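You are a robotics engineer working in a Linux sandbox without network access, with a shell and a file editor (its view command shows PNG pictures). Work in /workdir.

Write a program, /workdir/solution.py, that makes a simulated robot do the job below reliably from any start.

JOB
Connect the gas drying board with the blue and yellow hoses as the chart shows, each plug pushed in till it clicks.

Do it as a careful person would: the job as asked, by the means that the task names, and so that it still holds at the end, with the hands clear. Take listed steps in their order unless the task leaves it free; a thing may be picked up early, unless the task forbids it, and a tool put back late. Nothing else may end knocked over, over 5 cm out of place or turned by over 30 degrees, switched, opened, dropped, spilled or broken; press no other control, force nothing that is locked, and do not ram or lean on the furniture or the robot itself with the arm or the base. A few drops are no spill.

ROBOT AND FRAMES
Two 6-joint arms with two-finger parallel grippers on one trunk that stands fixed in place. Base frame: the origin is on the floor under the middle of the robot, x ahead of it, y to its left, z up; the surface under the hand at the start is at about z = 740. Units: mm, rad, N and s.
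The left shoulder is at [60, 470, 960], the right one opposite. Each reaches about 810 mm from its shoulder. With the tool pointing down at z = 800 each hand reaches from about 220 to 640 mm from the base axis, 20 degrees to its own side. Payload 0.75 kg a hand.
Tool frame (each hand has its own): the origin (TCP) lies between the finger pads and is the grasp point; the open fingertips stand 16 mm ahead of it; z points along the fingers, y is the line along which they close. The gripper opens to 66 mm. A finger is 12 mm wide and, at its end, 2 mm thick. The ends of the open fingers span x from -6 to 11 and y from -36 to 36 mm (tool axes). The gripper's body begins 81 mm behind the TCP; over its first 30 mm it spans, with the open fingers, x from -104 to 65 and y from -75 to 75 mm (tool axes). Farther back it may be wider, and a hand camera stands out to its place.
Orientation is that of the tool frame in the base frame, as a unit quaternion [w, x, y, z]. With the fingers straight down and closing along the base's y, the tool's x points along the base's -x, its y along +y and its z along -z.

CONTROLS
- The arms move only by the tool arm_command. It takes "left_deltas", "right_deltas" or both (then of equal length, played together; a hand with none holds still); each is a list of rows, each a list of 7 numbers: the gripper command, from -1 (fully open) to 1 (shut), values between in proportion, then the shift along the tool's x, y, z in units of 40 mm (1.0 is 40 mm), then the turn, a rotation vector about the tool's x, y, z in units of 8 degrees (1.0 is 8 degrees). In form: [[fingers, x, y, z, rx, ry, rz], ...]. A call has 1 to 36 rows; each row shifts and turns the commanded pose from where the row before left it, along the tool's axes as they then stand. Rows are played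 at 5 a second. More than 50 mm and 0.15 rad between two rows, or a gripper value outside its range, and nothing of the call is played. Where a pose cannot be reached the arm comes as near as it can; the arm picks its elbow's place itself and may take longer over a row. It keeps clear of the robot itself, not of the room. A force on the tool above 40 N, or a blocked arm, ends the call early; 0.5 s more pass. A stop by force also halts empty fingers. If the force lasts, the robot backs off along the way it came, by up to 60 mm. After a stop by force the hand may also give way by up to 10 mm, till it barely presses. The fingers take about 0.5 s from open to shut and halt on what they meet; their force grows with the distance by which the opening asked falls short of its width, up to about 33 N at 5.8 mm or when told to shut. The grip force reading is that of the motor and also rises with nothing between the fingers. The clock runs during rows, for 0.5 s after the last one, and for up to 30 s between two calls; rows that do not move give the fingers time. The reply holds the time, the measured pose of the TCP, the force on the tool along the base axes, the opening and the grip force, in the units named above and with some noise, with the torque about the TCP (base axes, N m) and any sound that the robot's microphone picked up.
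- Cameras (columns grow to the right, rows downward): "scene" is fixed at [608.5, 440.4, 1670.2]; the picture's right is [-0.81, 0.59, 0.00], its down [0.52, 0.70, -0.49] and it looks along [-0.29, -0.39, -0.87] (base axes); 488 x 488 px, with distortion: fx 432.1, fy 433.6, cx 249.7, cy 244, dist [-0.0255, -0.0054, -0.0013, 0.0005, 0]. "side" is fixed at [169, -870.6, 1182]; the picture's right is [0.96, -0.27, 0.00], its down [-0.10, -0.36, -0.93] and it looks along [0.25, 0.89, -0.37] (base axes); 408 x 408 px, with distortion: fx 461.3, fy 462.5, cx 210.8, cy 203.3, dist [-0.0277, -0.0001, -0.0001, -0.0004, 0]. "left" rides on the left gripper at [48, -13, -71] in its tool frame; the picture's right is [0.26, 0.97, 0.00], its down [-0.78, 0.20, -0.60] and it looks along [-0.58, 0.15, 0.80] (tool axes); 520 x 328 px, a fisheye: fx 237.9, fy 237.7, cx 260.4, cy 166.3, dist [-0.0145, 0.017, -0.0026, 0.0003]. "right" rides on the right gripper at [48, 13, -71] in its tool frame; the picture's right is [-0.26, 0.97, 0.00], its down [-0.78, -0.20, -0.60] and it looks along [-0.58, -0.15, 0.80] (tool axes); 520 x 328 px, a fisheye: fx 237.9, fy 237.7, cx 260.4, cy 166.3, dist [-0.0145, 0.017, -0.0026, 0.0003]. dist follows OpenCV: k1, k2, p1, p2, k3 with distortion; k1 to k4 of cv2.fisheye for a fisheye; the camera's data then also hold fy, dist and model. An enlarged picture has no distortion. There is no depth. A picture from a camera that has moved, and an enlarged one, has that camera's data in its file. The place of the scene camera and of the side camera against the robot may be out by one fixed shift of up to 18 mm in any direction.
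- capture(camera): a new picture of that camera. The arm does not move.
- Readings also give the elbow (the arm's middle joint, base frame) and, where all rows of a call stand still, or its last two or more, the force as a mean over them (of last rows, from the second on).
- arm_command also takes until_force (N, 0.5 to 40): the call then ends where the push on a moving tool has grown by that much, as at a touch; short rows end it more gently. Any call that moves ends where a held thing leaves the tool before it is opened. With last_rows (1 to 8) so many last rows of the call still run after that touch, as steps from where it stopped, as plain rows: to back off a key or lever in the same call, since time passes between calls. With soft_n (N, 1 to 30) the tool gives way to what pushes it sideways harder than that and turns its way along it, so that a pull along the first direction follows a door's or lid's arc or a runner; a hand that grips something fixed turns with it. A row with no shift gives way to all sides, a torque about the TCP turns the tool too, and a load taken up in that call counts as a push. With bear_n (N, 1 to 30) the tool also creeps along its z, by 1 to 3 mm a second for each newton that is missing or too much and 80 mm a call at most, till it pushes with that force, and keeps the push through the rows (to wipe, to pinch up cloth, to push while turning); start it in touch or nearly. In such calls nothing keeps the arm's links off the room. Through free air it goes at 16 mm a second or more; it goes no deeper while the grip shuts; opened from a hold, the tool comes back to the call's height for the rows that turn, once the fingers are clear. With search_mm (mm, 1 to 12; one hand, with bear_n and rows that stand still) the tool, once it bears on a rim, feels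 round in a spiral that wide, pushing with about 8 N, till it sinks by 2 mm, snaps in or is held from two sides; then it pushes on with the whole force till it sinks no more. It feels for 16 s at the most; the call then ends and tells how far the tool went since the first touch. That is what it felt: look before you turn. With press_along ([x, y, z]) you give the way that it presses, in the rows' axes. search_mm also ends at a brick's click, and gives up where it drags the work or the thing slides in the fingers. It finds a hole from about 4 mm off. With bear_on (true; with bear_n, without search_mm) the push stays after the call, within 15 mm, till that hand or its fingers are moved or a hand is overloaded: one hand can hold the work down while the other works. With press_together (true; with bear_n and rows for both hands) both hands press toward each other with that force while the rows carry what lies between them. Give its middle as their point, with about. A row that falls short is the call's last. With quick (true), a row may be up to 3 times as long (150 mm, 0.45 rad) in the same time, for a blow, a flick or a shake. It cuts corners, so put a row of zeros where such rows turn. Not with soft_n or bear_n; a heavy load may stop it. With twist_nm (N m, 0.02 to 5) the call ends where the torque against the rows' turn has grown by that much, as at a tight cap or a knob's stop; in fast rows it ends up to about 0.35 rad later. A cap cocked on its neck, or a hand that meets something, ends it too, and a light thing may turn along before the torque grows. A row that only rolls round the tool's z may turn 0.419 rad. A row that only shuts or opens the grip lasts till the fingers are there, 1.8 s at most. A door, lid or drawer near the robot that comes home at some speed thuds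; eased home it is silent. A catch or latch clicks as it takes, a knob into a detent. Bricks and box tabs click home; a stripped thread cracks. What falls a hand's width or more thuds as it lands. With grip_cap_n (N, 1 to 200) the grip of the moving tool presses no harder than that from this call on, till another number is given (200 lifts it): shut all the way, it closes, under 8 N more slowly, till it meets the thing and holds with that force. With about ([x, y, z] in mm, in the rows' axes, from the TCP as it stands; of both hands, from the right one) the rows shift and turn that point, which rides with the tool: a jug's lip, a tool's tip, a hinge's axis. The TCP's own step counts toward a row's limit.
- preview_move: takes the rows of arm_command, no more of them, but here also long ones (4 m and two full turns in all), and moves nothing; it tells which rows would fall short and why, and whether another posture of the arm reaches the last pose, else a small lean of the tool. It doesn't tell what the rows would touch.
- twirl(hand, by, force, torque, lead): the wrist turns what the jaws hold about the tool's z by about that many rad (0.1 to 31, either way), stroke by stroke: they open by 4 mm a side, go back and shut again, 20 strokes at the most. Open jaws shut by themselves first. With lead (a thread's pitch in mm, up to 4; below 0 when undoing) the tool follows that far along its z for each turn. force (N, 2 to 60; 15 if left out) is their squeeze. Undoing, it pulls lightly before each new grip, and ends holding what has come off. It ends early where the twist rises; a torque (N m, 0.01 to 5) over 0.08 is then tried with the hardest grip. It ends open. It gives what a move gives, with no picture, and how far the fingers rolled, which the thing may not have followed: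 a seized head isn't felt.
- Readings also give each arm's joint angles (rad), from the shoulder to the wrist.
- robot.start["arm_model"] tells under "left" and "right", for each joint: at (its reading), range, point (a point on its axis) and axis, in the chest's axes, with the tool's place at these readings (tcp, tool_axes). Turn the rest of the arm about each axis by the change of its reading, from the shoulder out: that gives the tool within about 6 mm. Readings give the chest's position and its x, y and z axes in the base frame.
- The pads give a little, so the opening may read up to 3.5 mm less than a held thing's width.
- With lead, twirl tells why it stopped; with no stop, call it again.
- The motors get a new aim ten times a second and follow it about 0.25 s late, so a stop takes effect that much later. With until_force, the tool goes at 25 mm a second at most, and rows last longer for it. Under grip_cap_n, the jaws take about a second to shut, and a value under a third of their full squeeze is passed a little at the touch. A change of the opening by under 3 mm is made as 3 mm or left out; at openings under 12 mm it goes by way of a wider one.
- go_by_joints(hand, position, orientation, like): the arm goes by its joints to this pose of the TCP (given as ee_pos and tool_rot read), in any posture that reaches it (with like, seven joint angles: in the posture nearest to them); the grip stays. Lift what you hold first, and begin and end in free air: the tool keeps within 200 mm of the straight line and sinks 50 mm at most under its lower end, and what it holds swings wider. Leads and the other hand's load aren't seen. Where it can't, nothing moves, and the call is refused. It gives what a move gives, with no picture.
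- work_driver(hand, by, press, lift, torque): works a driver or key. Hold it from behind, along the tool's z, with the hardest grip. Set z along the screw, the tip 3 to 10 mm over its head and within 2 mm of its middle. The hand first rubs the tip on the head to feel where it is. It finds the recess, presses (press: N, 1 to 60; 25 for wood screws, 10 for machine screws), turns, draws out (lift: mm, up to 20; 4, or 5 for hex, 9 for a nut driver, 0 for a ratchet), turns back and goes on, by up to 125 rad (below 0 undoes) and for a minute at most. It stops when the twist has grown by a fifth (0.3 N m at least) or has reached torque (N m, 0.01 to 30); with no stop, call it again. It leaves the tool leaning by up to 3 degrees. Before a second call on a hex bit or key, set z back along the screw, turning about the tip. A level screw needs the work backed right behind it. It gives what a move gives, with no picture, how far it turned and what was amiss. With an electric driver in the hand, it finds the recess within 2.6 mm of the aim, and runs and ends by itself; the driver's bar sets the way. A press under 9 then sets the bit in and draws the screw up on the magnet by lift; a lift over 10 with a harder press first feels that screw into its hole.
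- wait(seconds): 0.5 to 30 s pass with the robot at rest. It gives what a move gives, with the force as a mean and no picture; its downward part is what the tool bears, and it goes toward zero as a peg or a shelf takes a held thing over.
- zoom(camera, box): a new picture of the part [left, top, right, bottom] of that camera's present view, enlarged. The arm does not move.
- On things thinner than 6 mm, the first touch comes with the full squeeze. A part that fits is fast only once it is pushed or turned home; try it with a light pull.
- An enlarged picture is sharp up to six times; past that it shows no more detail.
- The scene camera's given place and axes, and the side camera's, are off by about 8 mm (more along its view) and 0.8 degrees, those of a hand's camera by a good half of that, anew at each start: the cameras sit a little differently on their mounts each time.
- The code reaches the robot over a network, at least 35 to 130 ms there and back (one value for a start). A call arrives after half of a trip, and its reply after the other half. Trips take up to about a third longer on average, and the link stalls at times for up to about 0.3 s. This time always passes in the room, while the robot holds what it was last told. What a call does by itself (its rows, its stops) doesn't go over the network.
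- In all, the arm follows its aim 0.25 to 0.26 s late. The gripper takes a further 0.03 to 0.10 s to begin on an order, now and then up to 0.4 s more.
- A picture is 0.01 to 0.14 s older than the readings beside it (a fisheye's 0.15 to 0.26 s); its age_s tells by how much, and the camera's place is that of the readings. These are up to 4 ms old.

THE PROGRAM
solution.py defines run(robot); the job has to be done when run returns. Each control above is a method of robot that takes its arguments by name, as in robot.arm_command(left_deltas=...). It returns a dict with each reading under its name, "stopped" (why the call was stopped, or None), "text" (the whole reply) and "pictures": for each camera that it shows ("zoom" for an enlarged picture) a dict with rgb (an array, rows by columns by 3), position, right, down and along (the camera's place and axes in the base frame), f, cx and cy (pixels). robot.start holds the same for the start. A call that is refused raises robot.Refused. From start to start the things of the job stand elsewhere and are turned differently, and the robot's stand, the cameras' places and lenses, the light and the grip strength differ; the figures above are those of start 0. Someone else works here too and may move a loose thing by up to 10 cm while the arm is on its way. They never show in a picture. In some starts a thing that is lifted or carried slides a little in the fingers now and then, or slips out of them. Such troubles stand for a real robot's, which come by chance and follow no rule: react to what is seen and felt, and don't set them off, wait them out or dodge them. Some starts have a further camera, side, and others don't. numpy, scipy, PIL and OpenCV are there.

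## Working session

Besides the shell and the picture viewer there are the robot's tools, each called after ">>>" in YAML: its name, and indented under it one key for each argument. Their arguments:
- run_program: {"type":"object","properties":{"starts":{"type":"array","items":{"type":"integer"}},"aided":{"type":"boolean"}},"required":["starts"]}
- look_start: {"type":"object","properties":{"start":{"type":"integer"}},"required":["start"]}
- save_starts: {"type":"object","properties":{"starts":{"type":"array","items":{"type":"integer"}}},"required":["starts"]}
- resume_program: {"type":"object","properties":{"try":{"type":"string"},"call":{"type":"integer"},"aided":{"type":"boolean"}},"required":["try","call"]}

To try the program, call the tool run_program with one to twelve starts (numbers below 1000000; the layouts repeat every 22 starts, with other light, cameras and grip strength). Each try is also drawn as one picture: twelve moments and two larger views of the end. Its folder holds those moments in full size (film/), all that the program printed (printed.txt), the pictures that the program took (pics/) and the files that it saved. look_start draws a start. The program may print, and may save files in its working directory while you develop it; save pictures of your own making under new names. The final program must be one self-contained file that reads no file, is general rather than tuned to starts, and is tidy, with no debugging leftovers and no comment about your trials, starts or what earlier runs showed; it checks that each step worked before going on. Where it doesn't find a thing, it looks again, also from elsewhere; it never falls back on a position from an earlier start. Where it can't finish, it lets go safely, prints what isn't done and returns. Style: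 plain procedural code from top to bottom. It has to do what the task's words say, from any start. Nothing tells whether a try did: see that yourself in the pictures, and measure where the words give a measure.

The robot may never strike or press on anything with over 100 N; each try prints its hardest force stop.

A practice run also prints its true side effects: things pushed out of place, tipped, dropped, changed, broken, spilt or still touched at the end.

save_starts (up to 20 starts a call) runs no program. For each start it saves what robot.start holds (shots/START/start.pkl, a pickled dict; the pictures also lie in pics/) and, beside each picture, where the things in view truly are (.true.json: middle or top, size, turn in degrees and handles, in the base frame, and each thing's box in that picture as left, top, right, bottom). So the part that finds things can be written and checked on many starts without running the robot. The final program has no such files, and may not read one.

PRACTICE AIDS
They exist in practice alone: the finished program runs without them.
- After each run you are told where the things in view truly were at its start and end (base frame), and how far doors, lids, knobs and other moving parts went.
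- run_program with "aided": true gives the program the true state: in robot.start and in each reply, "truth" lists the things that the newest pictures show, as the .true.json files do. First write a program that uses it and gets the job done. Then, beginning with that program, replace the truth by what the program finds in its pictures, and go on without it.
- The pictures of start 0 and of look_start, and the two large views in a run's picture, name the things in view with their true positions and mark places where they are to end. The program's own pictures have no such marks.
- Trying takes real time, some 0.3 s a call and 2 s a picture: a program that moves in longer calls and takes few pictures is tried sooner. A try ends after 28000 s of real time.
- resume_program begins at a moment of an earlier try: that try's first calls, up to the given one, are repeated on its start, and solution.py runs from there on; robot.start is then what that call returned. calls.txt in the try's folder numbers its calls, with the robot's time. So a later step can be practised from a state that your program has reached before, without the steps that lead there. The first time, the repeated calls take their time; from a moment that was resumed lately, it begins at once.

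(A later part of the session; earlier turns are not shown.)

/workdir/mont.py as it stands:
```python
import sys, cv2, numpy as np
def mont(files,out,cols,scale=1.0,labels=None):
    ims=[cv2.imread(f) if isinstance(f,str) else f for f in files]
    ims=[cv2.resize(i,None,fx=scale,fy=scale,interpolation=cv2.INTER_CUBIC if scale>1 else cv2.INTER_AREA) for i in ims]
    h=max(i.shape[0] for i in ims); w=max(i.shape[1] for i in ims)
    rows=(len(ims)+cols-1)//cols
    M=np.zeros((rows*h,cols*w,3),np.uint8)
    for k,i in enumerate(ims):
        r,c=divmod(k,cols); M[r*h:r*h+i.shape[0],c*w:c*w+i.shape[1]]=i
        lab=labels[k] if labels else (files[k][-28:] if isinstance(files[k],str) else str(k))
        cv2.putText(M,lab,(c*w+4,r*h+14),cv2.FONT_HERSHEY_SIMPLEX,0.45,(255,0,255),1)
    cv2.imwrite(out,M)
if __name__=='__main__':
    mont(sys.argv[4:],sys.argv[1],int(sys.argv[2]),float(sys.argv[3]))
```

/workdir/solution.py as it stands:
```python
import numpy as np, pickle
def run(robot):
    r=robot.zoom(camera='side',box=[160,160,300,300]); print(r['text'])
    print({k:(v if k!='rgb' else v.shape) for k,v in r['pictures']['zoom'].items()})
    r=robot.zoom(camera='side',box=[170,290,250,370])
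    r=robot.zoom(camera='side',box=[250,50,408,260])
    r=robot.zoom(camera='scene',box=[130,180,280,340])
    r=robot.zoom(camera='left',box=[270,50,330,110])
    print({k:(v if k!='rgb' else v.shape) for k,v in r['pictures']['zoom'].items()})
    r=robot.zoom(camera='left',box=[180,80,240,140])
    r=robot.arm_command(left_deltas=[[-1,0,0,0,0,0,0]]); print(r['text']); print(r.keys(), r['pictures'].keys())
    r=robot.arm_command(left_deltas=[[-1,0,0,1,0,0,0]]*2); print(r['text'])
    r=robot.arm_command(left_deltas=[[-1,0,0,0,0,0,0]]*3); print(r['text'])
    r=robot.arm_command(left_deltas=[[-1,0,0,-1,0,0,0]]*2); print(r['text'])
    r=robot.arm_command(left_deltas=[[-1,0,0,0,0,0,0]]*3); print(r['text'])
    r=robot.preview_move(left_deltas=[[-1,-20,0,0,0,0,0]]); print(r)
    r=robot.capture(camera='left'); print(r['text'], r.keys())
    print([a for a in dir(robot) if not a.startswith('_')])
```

```bash
cd /workdir; ls -R runs/004_start0 | head -50; cat runs/004_start0/calls.txt; cut -c1-600 runs/004_start0/printed.txt | grep -v right_ | head -120
```

```text
runs/004_start0:
calls.txt
film
film.png
pics
printed.txt
solution.py

runs/004_start0/film:
00_0s.png
01_0s.png
02_0s.png
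03_5s.png
04_5s.png
05_5s.png
06_5s.png
07_5s.png
08_5s.png
09_6s.png
10_6s.png
11_6s.png

runs/004_start0/pics:
000_left.json
000_left.png
000_right.json
000_right.png
000_scene.json
000_scene.png
000_side.json
000_side.png
001_zoom.json
001_zoom.png
002_zoom.json
002_zoom.png
003_zoom.json
003_zoom.png
004_zoom.json
004_zoom.png
005_zoom.json
005_zoom.png
006_zoom.json
006_zoom.png
014_left.json
014_left.png
1 0.1 s zoom
2 0.1 s zoom
3 0.2 s zoom
4 0.3 s zoom
5 0.3 s zoom
6 0.4 s zoom
7 1.2 s arm_command
8 2.2 s arm_command
9 3.3 s arm_command
10 4.3 s arm_command
11 5.5 s arm_command
12 5.5 s preview_move
13 5.6 s capture
2.91 times; it has an f, cx and cy of its own
{'position': array([ 169. , -870.6, 1182. ]), 'right': array([ 0.9625, -0.2712,  0.    ]), 'down': array([-0.1011, -0.3587, -0.928 ]), 'along': array([ 0.2517,  0.8932, -0.3727]), 'f': 1341.8, 'cx': 147.8, 'cy': 126.2, 'age_s': 0.106, 'rgb': (408, 408, 3)}
{'position': array([ 256.3,  167.8, 1163.5]), 'right': array([-0.2542,  0.9671,  0.0108]), 'down': array([0.7832, 0.1993, 0.5891]), 'along': array([ 0.5676,  0.1582, -0.808 ]), 'f': 1673.5, 'cx': -51.0, 'cy': 924.5, 'age_s': 0.202, 'rgb': (520, 520, 3)}
time: 1.2
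left_ee_pos: [302.7, 181.8, 1092.0]
left_tool_rot: [-0.005, 0.001, 1.0, 0.004]
left_wrist_force: [0.3, -1.5, 0.9]
left_mean force: [0.81, -1.53, 1.15]
left_ft_torque: [0.14, -0.04, 0.01]
left_width: 66.0
left_gripper_force: 0.1
left_joint angles: [0.869, 0.075, 0.0, 1.372, 0.003, 1.709, 0.866]
left_elbow: [113.0, 407.1, 1255.1]
left joints allow a turn about the tool's z of: [3.84, -2.094]
chest position: [-0.1, 0.1, 960.1]
chest axes: [[1.0, 0.0, 0.0], [0.0, 1.0, 0.0], [0.0, 0.0, 1.0]]
time: 2.2
left_ee_pos: [303.5, 181.6, 1014.3]
left_tool_rot: [-0.004, 0.0, 1.0, 0.003]
left_wrist_force: [2.4, -2.7, 4.1]
left_ft_torque: [0.24, 0.09, 0.01]
left_width: 66.0
left_gripper_force: 0.1
left_joint angles: [0.867, 0.077, 0.0, 1.63, 0.003, 1.445, 0.867]
left_elbow: [113.0, 407.1, 1255.1]
left joints allow a turn about the tool's z of: [3.84, -2.094]
chest position: [-0.1, 0.1, 960.1]
chest axes: [[1.0, 0.0, 0.0], [0.0, 1.0, 0.0], [0.0, 0.0, 1.0]]
time: 3.3
left_ee_pos: [303.3, 181.4, 1013.2]
left_tool_rot: [-0.004, 0.0, 1.0, 0.003]
left_wrist_force: [2.7, -2.9, 2.8]
left_mean force: [2.58, -3.05, 3.84]
left_ft_torque: [0.34, 0.14, -0.04]
left_width: 66.0
left_gripper_force: 0.0
left_joint angles: [0.867, 0.077, 0.0, 1.634, 0.003, 1.442, 0.867]
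left_elbow: [113.0, 407.1, 1255.1]
left joints allow a turn about the tool's z of: [3.84, -2.094]
chest position: [-0.1, 0.1, 960.1]
chest axes: [[1.0, 0.0, 0.0], [0.0, 1.0, 0.0], [0.0, 0.0, 1.0]]
time: 4.3
left_ee_pos: [302.7, 181.9, 1087.9]
left_tool_rot: [-0.007, 0.001, 1.0, 0.005]
left_wrist_force: [-2.6, 2.7, -5.4]
left_ft_torque: [-0.12, -0.21, 0.03]
left_width: 66.0
left_gripper_force: 0.1
left_joint angles: [0.869, 0.075, 0.0, 1.386, 0.003, 1.698, 0.866]
left_elbow: [113.0, 407.1, 1255.1]
left joints allow a turn about the tool's z of: [3.84, -2.094]
chest position: [-0.1, 0.1, 960.1]
chest axes: [[1.0, 0.0, 0.0], [0.0, 1.0, 0.0], [0.0, 0.0, 1.0]]
time: 5.5
left_ee_pos: [302.7, 182.1, 1089.7]
left_tool_rot: [-0.007, 0.001, 1.0, 0.005]
left_wrist_force: [-3.4, 3.5, -6.5]
left_mean force: [-3.31, 3.33, -5.84]
left_ft_torque: [-0.18, -0.31, 0.0]
left_width: 66.0
left_gripper_force: 0.1
left_joint angles: [0.869, 0.075, 0.0, 1.381, 0.003, 1.703, 0.866]
left_elbow: [113.0, 407.1, 1255.1]
left joints allow a turn about the tool's z of: [3.84, -2.094]
chest position: [-0.1, 0.1, 960.1]
chest axes: [[1.0, 0.0, 0.0], [0.0, 1.0, 0.0], [0.0, 0.0, 1.0]]
{'stopped': None, 'text': 'left hand would fall short: row 1 (row 1: the arm is stretched; short by 630.0 mm and 0.0 rad; no clear posture reaches the last pose from here)', 'left hand would fall short': 'row 1 (row 1: the arm is stretched; short by 630.0 mm and 0.0 rad; no clear posture reaches the last pose from here)', 'truth': [{'name': 'blue gas hose', 'centre': [354.0, 364.0, 743.0], 'corners': [[382.0, 418.0, 742.0], [353.0, 425.0, 742.0], [319.0, 297.0, 747.0], [358.0, 288.0, 747.0]], 'top_z': 747.0}, {'name': 'blue hose plug', 'centre': [314.0, 275.0, 747.0], 'size': [14.0, 14.0, 49.0
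taken dict_keys(['stopped', 'text', 'taken', 'truth', 'pictures'])
['Refused', 'start']
```

```bash
cd /workdir; python3 mont.py v/a.png 3 1.2 runs/004_start0/pics/00{1,2,3,4,5,6}_zoom.png; cat runs/004_start0/pics/00{2,5}_zoom.json
```

```text
{"position": [169.0, -870.6, 1182.0], "right": [0.9625, -0.2712, 0.0], "down": [-0.1011, -0.3587, -0.928], "along": [0.2517, 0.8932, -0.3727], "f": 2341.9, "cx": 208.0, "cy": -439.6, "age_s": 0.109}{"position": [256.3, 167.8, 1163.5], "right": [-0.2542, 0.9671, 0.0108], "down": [0.7832, 0.1993, 0.5891], "along": [0.5676, 0.1582, -0.808], "f": 1673.5, "cx": -51.0, "cy": 924.5, "age_s": 0.202}
```

View /workdir/v/a.png

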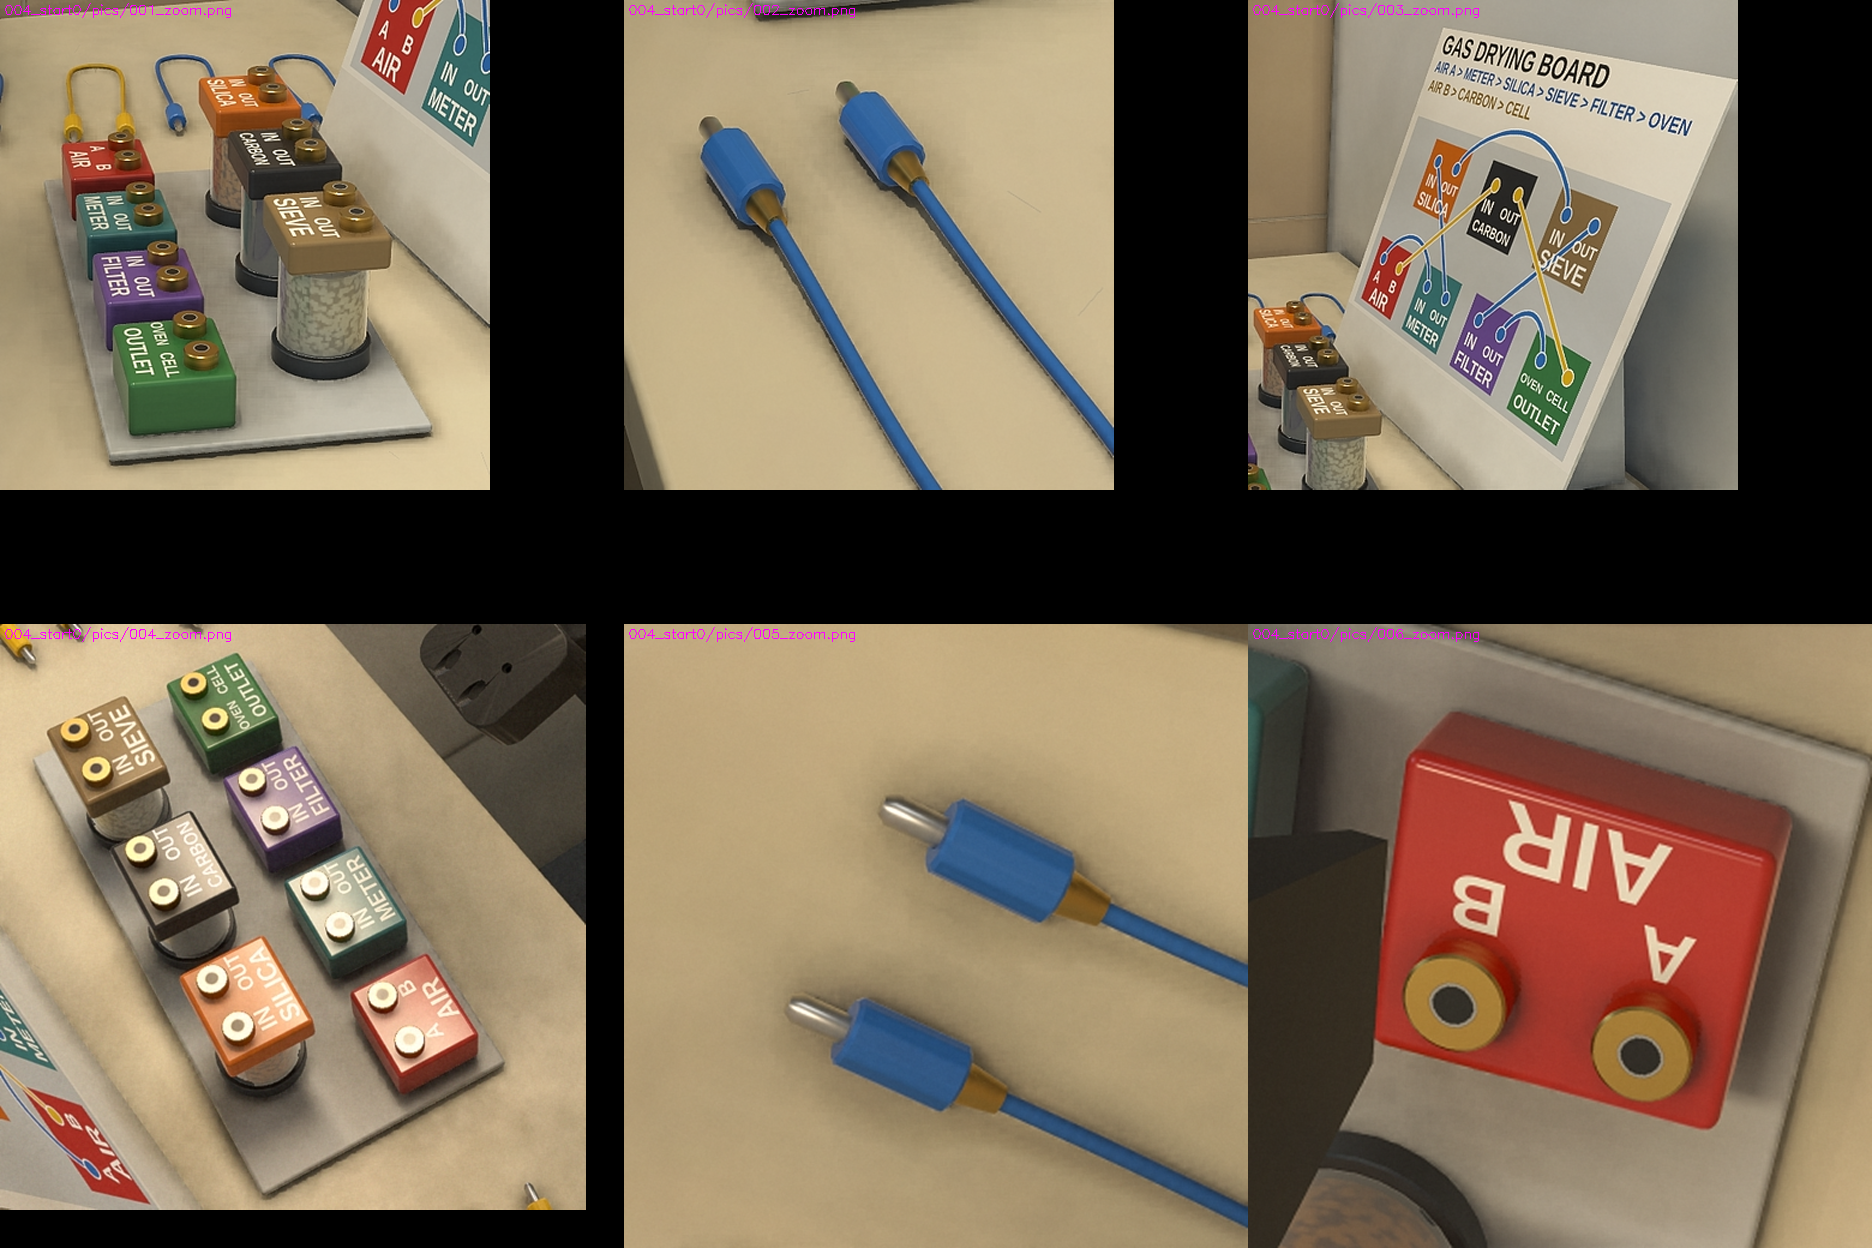

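```bash
cd /workdir; cat > geo.py <<'E'
import numpy as np, cv2, json, pickle
from scipy.spatial.transform import Rotation as Rot
def load(path):
    p=json.load(open(path+'.json'))
    for k in ('position','right','down','along'): p[k]=np.array(p[k])
    p['rgb']=cv2.imread(path+'.png')[:,:,::-1].copy()
    return p
def camR(p): return np.array([p['right'],p['down'],p['along']]).T
def rays(p,uv):
    uv=np.atleast_2d(np.asarray(uv,float))
    K=np.array([[p['f'],0,p['cx']],[0,p.get('fy',p['f']),p['cy']],[0,0,1]])
    m=p.get('model')
    if m=='fisheye': xy=cv2.fisheye.undistortPoints(uv[:,None],K,np.array(p['dist'],float))[:,0]
    elif m=='radial': xy=cv2.undistortPoints(uv[:,None],K,np.array(p['dist'],float))[:,0]
    else: xy=(uv-[p['cx'],p['cy']])/p['f']
    d=np.c_[xy,np.ones(len(xy))]@camR(p).T
    return d/np.linalg.norm(d,axis=1)[:,None]
def tri(ps,uvs):
    A=np.zeros((3,3));b=np.zeros(3)
    for p,uv in zip(ps,uvs):
        d=rays(p,uv)[0];M=np.eye(3)-np.outer(d,d);A+=M;b+=M@p['position']
    return np.linalg.solve(A,b)
def onz(p,uv,z):
    d=rays(p,uv);return p['position']+d*((z-p['position'][2])/d[:,2])[:,None]
E
python3 - <<'E'
from geo import *
np.set_printoptions(precision=1,suppress=True)
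a=load('runs/004_start0/pics/001_zoom');b=load('runs/004_start0/pics/004_zoom')
A=np.array([(121,137),(127,156),(140,189),(148,209),(163,249),(172,272),(190,319),(200,348),(260,72),(272,89),(297,124),(310,143),(339,188),(355,212),(110,460),(431,428)])/1.2
B=(np.array([(409,1041),(382,995),(340,925),(314,883),(275,818),(251,779),(215,718),(193,682),(237,1026),(211,979),(164,891),(140,848),(96,768),(74,729),(232,657),(34,757)])-[0,624])/1.2
for u,v in zip(A,B): print(tri([a,b],[u,v]))
c=load('runs/004_start0/pics/005_zoom')
P=onz(c,(np.array([(880,802),(945,835),(1065,893),(1108,912),(785,1005),(845,1028),(962,1078),(1003,1100),(1000,820),(975,893)])-[624,624])/1.2,747)
print(P,np.linalg.norm(np.diff(P,axis=0),axis=1))
E
```

```text
[411.2 125.3 781.1]
[406.8  90.7 781. ]
[400.9  35.4 780.8]
[397.4   1.4 782. ]
[391.3 -54.3 781.2]
[387.7 -87.9 782.7]
[ 381.5 -143.8  782.3]
[ 377.6 -177.2  783.2]
[496.   79.4 835.5]
[492.5  45.6 835.6]
[485.2 -19.9 836.5]
[481.5 -53.3 837.4]
[ 474.1 -119.3  837. ]
[ 470.5 -152.5  837.4]
[ 327.9 -206.5  742.9]
[ 489.9 -217.4  741.3]
[[319.7 252.1 747. ]
 [322.1 266.4 747. ]
 [326.1 293.2 747. ]
 [327.3 302.9 747. ]
 [360.5 246.5 747. ]
 [361.8 259.9 747. ]
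 [365.4 286.9 747. ]
 [367.6 296.9 747. ]
 [316.8 275.7 747. ]
 [330.6 276.  747. ]] [14.5 27.1  9.8 65.4 13.4 27.2 10.2 55.  13.7]
```

```bash
cd /workdir; cat > dev.py <<'E'
import numpy as np, cv2, pickle
from scipy.spatial.transform import Rotation as Rot
np.set_printoptions(precision=1,suppress=True)
S={}
def unit(v): v=np.asarray(v,float); return v/np.linalg.norm(v)
def qR(q): return Rot.from_quat([q[1],q[2],q[3],q[0]]).as_matrix()
def note(r):
    for h in ('left','right'):
        if h+'_ee_pos' in r:
            S[h]['p']=np.array(r[h+'_ee_pos'],float); S[h]['R']=qR(r[h+'_tool_rot']); S[h]['r']=r
    S['last']=r
    return r
def init(robot):
    S['robot']=robot
    for h in ('left','right'): S[h]={'g':-1}
    note(robot.start)
    for h in ('left','right'):
        if 'p' in S[h]: S[h]['cp']=S[h]['p'].copy(); S[h]['cR']=S[h]['R'].copy()
def show(h,tag=''):
    s=S[h]; r=s['r']
    print(tag,h,'t',r['time'],'p',s['p'],'err',s['p']-s['cp'],'rot',np.degrees(Rot.from_matrix(s['R']@s['cR'].T).as_rotvec()),'F',r[h+'_wrist_force'],'T',r[h+'_ft_torque'],'w',r[h+'_width'],r[h+'_gripper_force'],'q',np.round(np.degrees(r[h+'_joint angles'])),'stop',r['stopped'],[ (k,v) for k,v in r.items() if not k.startswith(('left_','right_','chest','left joints','right joints')) and k not in('text','time','pictures','truth','stopped')])
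def rows_to(h,p,R,g,step=35,turn=0.13,hold=0):
    s=S[h]; p0,R0=s['cp'],s['cR']
    p=p0 if p is None else np.asarray(p,float); R=R0 if R is None else R
    rv=Rot.from_matrix(R0.T@R).as_rotvec()
    n=int(max(1,np.ceil(np.linalg.norm(p-p0)/step),np.ceil(np.linalg.norm(rv)/turn)))
    rows=[]
    for i in range(n):
        Ri=R0@Rot.from_rotvec(rv*i/n).as_matrix()
        rows.append([g]+list(Ri.T@(p-p0)/n/40)+list(np.degrees(rv/n)/8))
    s['cp'],s['cR']=p.copy(),R.copy()
    return rows+[[g,0,0,0,0,0,0]]*hold
def move(h,p=None,R=None,g=None,step=35,turn=0.13,hold=0,tag='',**kw):
    s=S[h]
    if g is not None: s['g']=g
    rows=rows_to(h,p,R,s['g'],step,turn,hold)
    for i in range(0,len(rows),36):
        r=note(S['robot'].arm_command(**{h+'_deltas':[[float(x) for x in w] for w in rows[i:i+36]]},**kw))
        if r['stopped']: break
    show(h,tag)
    if r['stopped']: s['cp'],s['cR']=s['p'].copy(),s['R'].copy()
    return r
def frame(z,y):
    z=unit(z); y=unit(y-z*np.dot(y,z)); return np.array([np.cross(y,z),y,z]).T
def gw(w): return 1-2*w/66
def pic(c): return S['robot'].capture(camera=c)['pictures'][c]
def proj(p,X):
    Rc=np.array([p['right'],p['down'],p['along']]); c=(np.atleast_2d(X)-p['position'])@Rc.T
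    if p.get('model')=='fisheye':
        r=np.hypot(c[:,0],c[:,1]); t=np.arctan2(r,c[:,2]); k=p['dist']; td=t*(1+k[0]*t**2+k[1]*t**4+k[2]*t**6+k[3]*t**8)
        xy=c[:,:2]*(td/np.maximum(r,1e-9))[:,None]
    else:
        xy=c[:,:2]/c[:,2:]
        if 'dist' in p:
            r2=(xy**2).sum(1)[:,None]; xy=xy*(1+p['dist'][0]*r2+p['dist'][1]*r2*r2)
    return xy*[p['f'],p.get('fy',p['f'])]+[p['cx'],p['cy']]
def zoom_at(c,X,half):
    p=S['cams'][c]; u,v=proj(p,X)[0]; H,W=p['rgb'].shape[:2]
    u=np.clip(u,half,W-half); v=np.clip(v,half,H-half)
    return S['robot'].zoom(camera=c,box=[int(u-half),int(v-half),int(u+half),int(v+half)])['pictures']['zoom']
E
cat > e1.py <<'E'
def run(robot):
    init(robot); S['cams']=robot.start['pictures']
    h='left'; P=np.array([353,266,747.]); a=unit([-0.14,-0.99,0]); up=np.array([0,0,1.])
    th=np.radians(75)
    z=a*np.cos(th)-up*np.sin(th)
    R=frame(z,np.cross(up,a)*1.0)
    print(R)
    if R[:,0]@a<0: R=frame(z,-R[:,1])
    print(R)
    move('right',[300,-300,1060])
    move(h,P+[0,0,150],R,gw(36),hold=2); pic(h)
    move(h,P+[0,0,60],R,hold=2); pic(h)
    move(h,P+[0,0,30],R,hold=2); pic(h); zoom_at('side',P,50); zoom_at('scene',P,80)
    move(h,P+[0,0,0],R,step=5,until_force=8); pic(h); zoom_at('side',P,50); zoom_at('scene',P,80)
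    move(h,S[h]['cp']+[0,0,2],hold=2)
    move(h,g=1,hold=3); pic(h)
    for dz in (40,40,60,60,100,80):
        move(h,S[h]['cp']+[0,0,dz],step=15,hold=4); pic(h); zoom_at('side',P+[0,0,150],130); zoom_at('scene',P+[0,0,100],120)
E
cat dev.py e1.py > solution.py
```

```text
(no output)
```

>>> run_program:
  starts: [0]

```text
start 0: the program ran to its end; ended at 29 s after 40 calls; force stops 0; side effects: gb blue0 hose b is still touched; picture: runs/005_start0/film.png
truly, at the start (base frame, mm): blue gas hose middle [354.0, 364.0, 743.0]; blue hose plug middle [314.0, 275.0, 747.0], turned 163.0 degrees; blue hose plug middle [353.0, 266.0, 747.0], turned -8.0 degrees; blue gas hose middle [346.0, -362.0, 743.0]; blue hose plug middle [312.0, -270.0, 747.0], turned 12.0 degrees; blue hose plug middle [351.0, -264.0, 747.0], turned -175.0 degrees; blue gas hose middle [534.0, 353.0, 743.0]; blue hose plug middle [498.0, 261.0, 747.0], turned 165.0 degrees; blue hose plug middle [538.0, 255.0, 747.0], turned -5.0 degrees; blue gas hose middle [554.0, -400.0, 743.0]; blue hose plug middle [528.0, -305.0, 747.0], turned 6.0 degrees; blue hose plug middle [568.0, -303.0, 747.0], turned -180.0 degrees; blue gas hose middle [631.0, 327.0, 743.0]; blue hose plug middle [600.0, 234.0, 747.0], turned 169.0 degrees; blue hose plug middle [640.0, 229.0, 747.0], turned -2.0 degrees; yellow gas hose middle [455.0, 349.0, 743.0]
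truly, at the end (base frame, mm): blue gas hose middle [371.0, 329.0, 1000.0]; blue hose plug middle [350.0, 335.0, 833.0], turned 84.0 degrees; blue hose plug middle [352.0, 268.0, 1127.0], turned 35.0 degrees; blue gas hose middle [346.0, -362.0, 743.0]; blue hose plug middle [312.0, -270.0, 747.0], turned 12.0 degrees; blue hose plug middle [351.0, -264.0, 747.0], turned -175.0 degrees; blue gas hose middle [534.0, 353.0, 743.0]; blue hose plug middle [498.0, 261.0, 747.0], turned 165.0 degrees; blue hose plug middle [538.0, 255.0, 747.0], turned -5.0 degrees; blue gas hose middle [554.0, -400.0, 743.0]; blue hose plug middle [528.0, -305.0, 747.0], turned 6.0 degrees; blue hose plug middle [568.0, -303.0, 747.0], turned -180.0 degrees; blue gas hose middle [631.0, 327.0, 743.0]; blue hose plug middle [600.0, 234.0, 747.0], turned 169.0 degrees; blue hose plug middle [640.0, 229.0, 747.0], turned -2.0 degrees; yellow gas hose middle [446.0, 349.0, 743.0]
 []
 left t 5.3 p [353.8 266.3 900.4] err [0.8 0.3 3.4] rot [-0.3 -0.5 -0.5] F [0.6, 0.2, 5.1] T [0.24, 0.26, -0.18] w 36.0 0.0 q [ 27.   5.   0. 118.  18.  53.  98.] stop None []
 left t 7.0 p [353.7 265.3 811.9] err [ 0.7 -0.7  4.9] rot [-0.3 -0.4 -0.1] F [0.7, 0.6, 4.8] T [0.13, 0.3, -0.19] w 36.0 0.2 q [ 27.  16.   0. 123.  24.  38.  90.] stop None []
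 left t 8.2 p [354.  265.1 782.7] err [ 1.  -0.9  5.7] rot [-0.4 -0.5 -0.1] F [1.2, -0.9, 4.9] T [0.07, 0.31, -0.17] w 36.0 0.0 q [ 27.  21.   0. 124.  27.  33.  86.] stop None []
 left t 10.6 p [352.1 264.2 753.9] err [-0.9 -1.8  6.9] rot [-0.3 -0.1 -0.3] F [-1.2, 1.2, 2.1] T [-0.11, -0.35, 0.16] w 35.6 0.0 q [ 27.  26.   0. 124.  31.  29.  82.] stop stopped in row 6 (left hand): the force on the tool changed by as much as was asked; the commanded pose now lies on the row's line, as far along as the tool got [('stopped in row 6 (left hand)', "the force on the tool changed by as much as was asked; the commanded pose now lies on the row's line, as far along as the tool got")]
 left t 12.0 p [351.9 264.2 754. ] err [-0.2  0.  -1.9] rot [0.2 0.  0.2] F [-2.3, 1.2, -2.6] T [-0.06, -0.39, 0.12] w 35.9 0.0 q [ 27.  26.   0. 124.  31.  29.  82.] stop None []
 left t 13.5 p [352.1 264.1 754.2] err [ 0.  -0.1 -1.7] rot [0.2 0.  0.2] F [0.1, 0.2, 0.1] T [0.03, -0.23, -0.07] w 12.5 32.8 q [ 27.  26.   0. 124.  31.  29.  82.] stop None []
 left t 15.6 p [348.9 265.3 788.5] err [-3.2  1.1 -7.4] rot [0.5 0.9 0.1] F [0.8, -0.4, -8.4] T [-0.08, -0.29, 0.15] w 12.5 32.5 q [ 27.  20.   0. 124.  26.  35.  88.] stop None []
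 left t 17.8 p [349.2 264.8 829.7] err [-2.9  0.6 -6.2] rot [ 0.5  0.9 -0.1] F [0.4, -1.3, -8.8] T [-0.12, -0.32, 0.14] w 12.5 32.7 q [ 27.  14.   0. 122.  22.  42.  93.] stop None []
 left t 20.2 p [349.7 264.2 888.5] err [-2.4  0.  -7.4] rot [ 0.5  0.9 -0.1] F [0.8, -1.2, -8.0] T [-0.15, -0.29, 0.15] w 12.5 33.3 q [ 27.   6.   0. 119.  18.  52.  98.] stop None []
 left t 22.6 p [350.  264.5 948.5] err [-2.1  0.3 -7.4] rot [ 0.3  0.9 -0.1] F [1.5, -2.0, -6.8] T [-0.2, -0.25, 0.13] w 12.5 33.2 q [ 27.   1.   0. 113.  16.  63. 102.] stop None []
 left t 25.6 p [ 353.4  262.8 1048.1] err [ 1.3 -1.4 -7.8] rot [0.3 0.9 0. ] F [2.2, 0.0, -6.1] T [-0.25, -0.23, 0.07] w 12.5 33.0 q [ 27.  -3.   0.  98.  15.  82. 107.] stop None []
 left t 28.5 p [ 352.2  264.5 1134. ] err [ 0.1  0.3 -1.9] rot [0.  0.  0.3] F [-6.1, 3.4, -7.2] T [-0.19, -0.29, 0.08] w 12.5 33.6 q [ 27.  -3.   0.  81.  14.  97. 111.] stop None []
```

```bash
cd /workdir; ls runs/005_start0/pics/*.png | xargs -n1 basename | tr '\n' ' '; R=runs/005_start0/pics; python3 mont.py v/a.png 4 0.9 $(ls $R/*_left.png | tail -n +3 | head -8); python3 mont.py v/b.png 4 1 $(ls $R/*_zoom.png | tail -n 14 | head -12)
```

```text
000_left.png 000_right.png 000_scene.png 000_side.png 004_left.png 006_left.png 008_left.png 009_zoom.png 010_zoom.png 013_left.png 014_zoom.png 015_zoom.png 018_left.png 021_left.png 022_zoom.png 023_zoom.png 025_left.png 026_zoom.png 027_zoom.png 029_left.png 030_zoom.png 031_zoom.png 034_left.png 035_zoom.png 036_zoom.png 038_left.png 039_zoom.png 040_zoom.png 043_left.png 044_zoom.png 045_zoom.png 
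```

View /workdir/v/a.png

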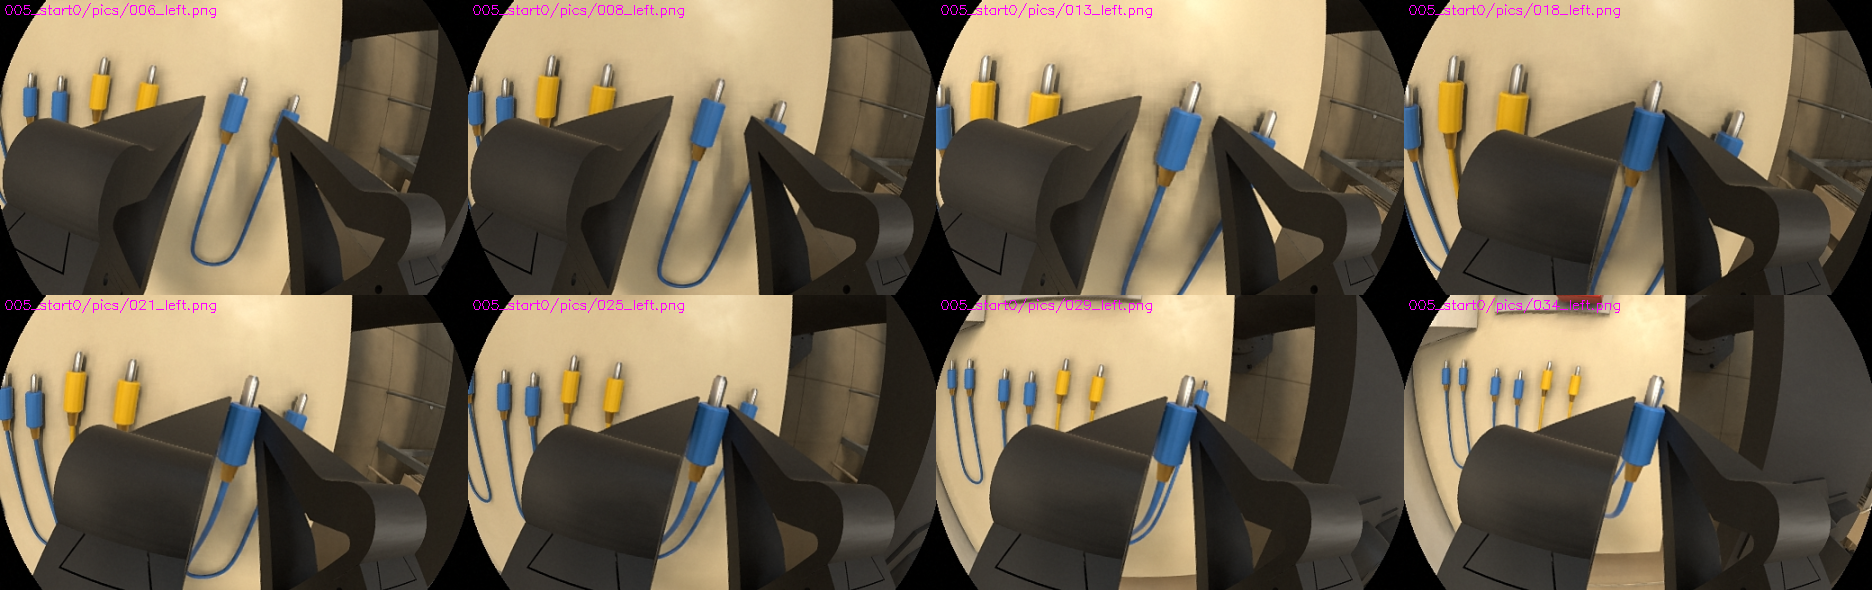

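View /workdir/v/b.png

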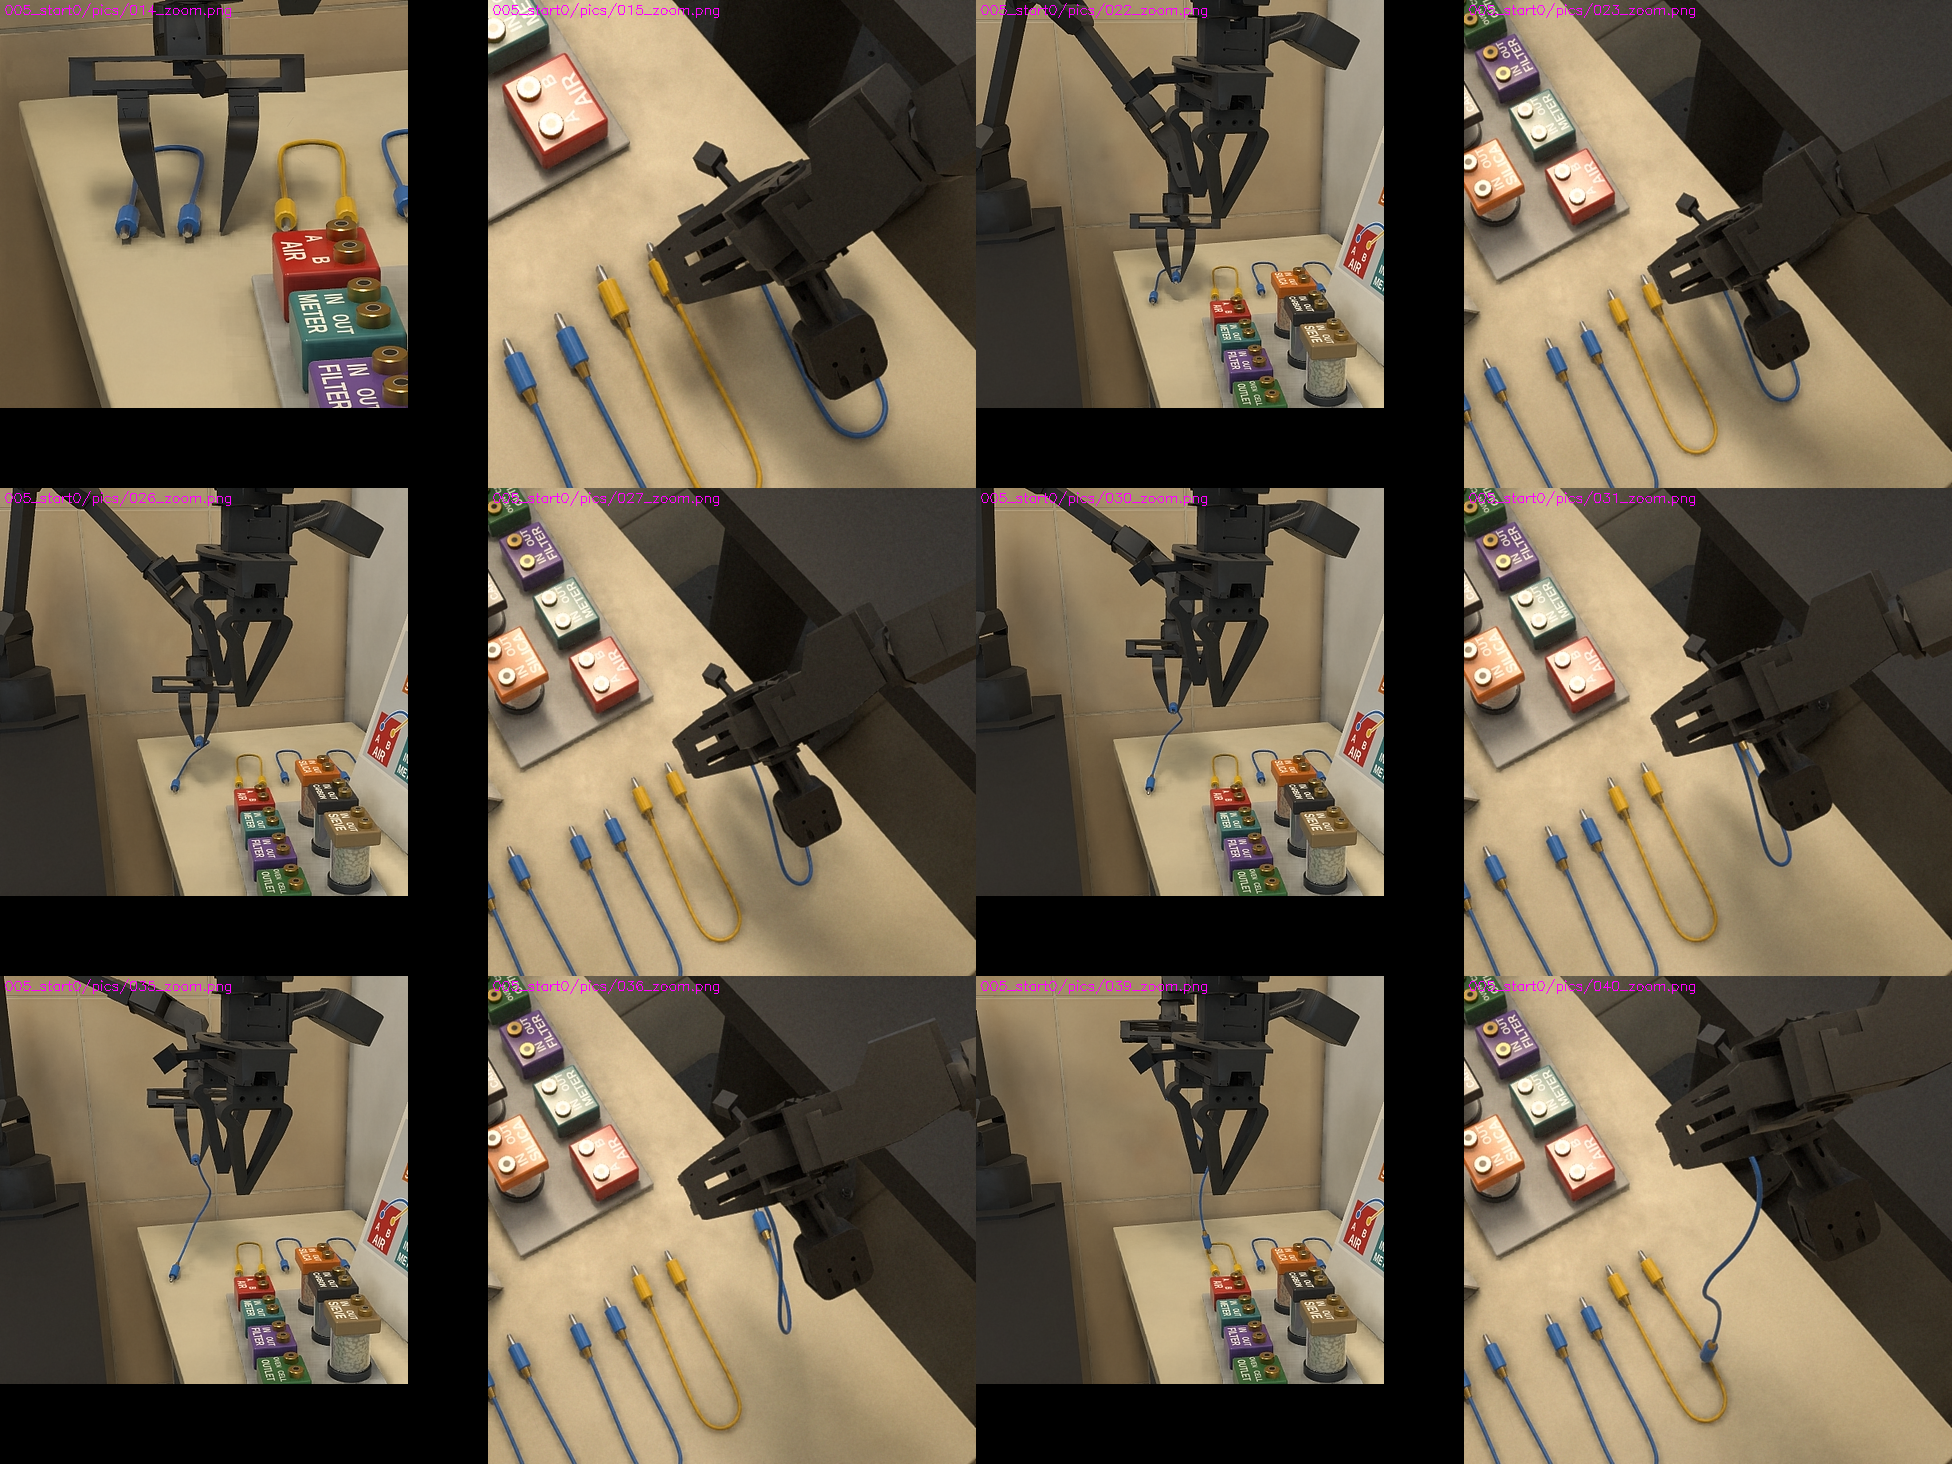

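```bash
cd /workdir; cat > e2.py <<'E'
def run(robot):
    init(robot); S['cams']=robot.start['pictures']
    h='right'; C=S['cams']['side']['position']
    move('left',[300,400,1090])
    P=np.array([330,-300,1000.])
    d=unit(P+[0,0,70]-C)
    z=unit(np.array([0,0,-1.])-d*(-d[2]))
    move(h,P,frame(z,d),gw(14),hold=3); zoom_at('side',P+[0,0,90],125); pic(h)
    R=frame(z,d)@Rot.from_rotvec([0,0,-np.pi/2]).as_matrix()
    move(h,P,R,gw(14),hold=3); zoom_at('side',P+[0,0,90],125)
    zoom_at('side',P+[0,0,10],45)
    move(h,P,frame(z,d),gw(14),hold=3); zoom_at('side',P+[0,0,10],45)
E
cat dev.py e2.py > solution.py
```

```text
(no output)
```

>>> run_program:
  starts: [0]

```text
start 0: the program ran to its end; ended at 13 s after 9 calls; force stops 0; side effects: none; picture: runs/006_start0/film.png
truly, at the start (base frame, mm): blue gas hose middle [354.0, 364.0, 743.0]; blue hose plug middle [314.0, 275.0, 747.0], turned 163.0 degrees; blue hose plug middle [353.0, 266.0, 747.0], turned -8.0 degrees; blue gas hose middle [346.0, -362.0, 743.0]; blue hose plug middle [312.0, -270.0, 747.0], turned 12.0 degrees; blue hose plug middle [351.0, -264.0, 747.0], turned -175.0 degrees; blue gas hose middle [534.0, 353.0, 743.0]; blue hose plug middle [498.0, 261.0, 747.0], turned 165.0 degrees; blue hose plug middle [538.0, 255.0, 747.0], turned -5.0 degrees; blue gas hose middle [554.0, -400.0, 743.0]; blue hose plug middle [528.0, -305.0, 747.0], turned 6.0 degrees; blue hose plug middle [568.0, -303.0, 747.0], turned -180.0 degrees; blue gas hose middle [631.0, 327.0, 743.0]; blue hose plug middle [600.0, 234.0, 747.0], turned 169.0 degrees; blue hose plug middle [640.0, 229.0, 747.0], turned -2.0 degrees; yellow gas hose middle [455.0, 349.0, 743.0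]
truly, at the end (base frame, mm): blue gas hose middle [354.0, 364.0, 743.0]; blue hose plug middle [314.0, 275.0, 747.0], turned 163.0 degrees; blue hose plug middle [353.0, 266.0, 747.0], turned -8.0 degrees; blue gas hose middle [346.0, -362.0, 743.0]; blue hose plug middle [312.0, -270.0, 747.0], turned 12.0 degrees; blue hose plug middle [351.0, -264.0, 747.0], turned -175.0 degrees; blue gas hose middle [534.0, 353.0, 743.0]; blue hose plug middle [498.0, 261.0, 747.0], turned 165.0 degrees; blue hose plug middle [538.0, 255.0, 747.0], turned -5.0 degrees; blue gas hose middle [554.0, -400.0, 743.0]; blue hose plug middle [528.0, -305.0, 747.0], turned 6.0 degrees; blue hose plug middle [568.0, -303.0, 747.0], turned -180.0 degrees; blue gas hose middle [631.0, 327.0, 743.0]; blue hose plug middle [600.0, 234.0, 747.0], turned 169.0 degrees; blue hose plug middle [640.0, 229.0, 747.0], turned -2.0 degrees; yellow gas hose middle [455.0, 349.0, 743.0]
 left t 2.0 p [ 301.3  397.8 1090.9] err [ 1.3 -2.2  0.9] rot [-0.6  0.2  0.1] F [7.1, -3.1, 3.6] T [-0.1, -0.02, 0.04] w 66.0 0.1 q [ 16. -19.   0. 104.   0.  96.  16.] stop None []
 right t 4.5 p [ 329.8 -296.9  995.9] err [-0.2  3.1 -4.1] rot [ 0.3  0.6 -0. ] F [9.4, 7.8, 2.4] T [-0.09, 0.26, -0.07] w 14.0 0.0 q [ 36.  -0.   0. 103.  -6.  86.  53.] stop None []
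 right t 8.5 p [ 329.9 -298.7  997. ] err [-0.1  1.3 -3. ] rot [0.2 0.6 0.1] F [5.2, 4.6, -0.6] T [-0.18, 0.04, -0.04] w 14.0 0.1 q [ 36.  -1.   0. 103.  -6.  86. -37.] stop None []
 right t 12.4 p [ 330.  -299.1  997.1] err [ 0.   0.9 -2.9] rot [0.4 0.6 0.5] F [3.1, 2.6, -1.6] T [-0.01, -0.16, 0.01] w 14.0 0.0 q [ 36.  -1.   0. 103.  -6.  86.  52.] stop None []
```

```bash
cd /workdir; R=runs/006_start0/pics; ls $R/*zoom.png; python3 - <<'E'
from geo import *
import glob
from mont import mont
fs=sorted(glob.glob('runs/006_start0/pics/*zoom.png'))
def unit(v): return v/np.linalg.norm(v)
out=[]
P=np.array([330,-298,997.])
for k,f in enumerate(fs):
    p=load(f[:-4]); d=unit(P+[0,0,70]-p['position']); z=unit(np.array([0,0,-1.])+d*d[2]); x=np.cross(d,z)
    if k in(0,1): xs=np.arange(-140,140,0.4); zs=np.arange(-230,40,0.4); st=20
    else: xs=np.arange(-70,70,0.2); zs=np.arange(-95,40,0.2); st=10
    X=P+xs[None,:,None]*x+zs[:,None,None]*z
    c=(X-p['position'])@camR(p); uv=(c[...,:2]/c[...,2:]*p['f']+[p['cx'],p['cy']]).astype(np.float32)
    im=cv2.remap(p['rgb'][:,:,::-1],uv[...,0],uv[...,1],cv2.INTER_CUBIC); im=(255*(im/255.)**0.55).astype(np.uint8)
    for v in range(-240,240,st):
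        i=int((v-xs[0])/(xs[1]-xs[0])); cv2.line(im,(i,0),(i,2000),(0,0,255) if v==0 else (200,200,0),1); cv2.putText(im,str(v),(i,670),0,0.35,(0,0,255))
        i=int((v-zs[0])/(zs[1]-zs[0])); cv2.line(im,(0,i),(2000,i),(0,0,255) if v==0 else (200,200,0),1); cv2.putText(im,str(v),(0,i),0,0.35,(0,0,255))
    out.append(im)
mont(out,'v/a.png',2)
E
```

```text
runs/006_start0/pics/003_zoom.png
runs/006_start0/pics/007_zoom.png
runs/006_start0/pics/008_zoom.png
runs/006_start0/pics/010_zoom.png
```

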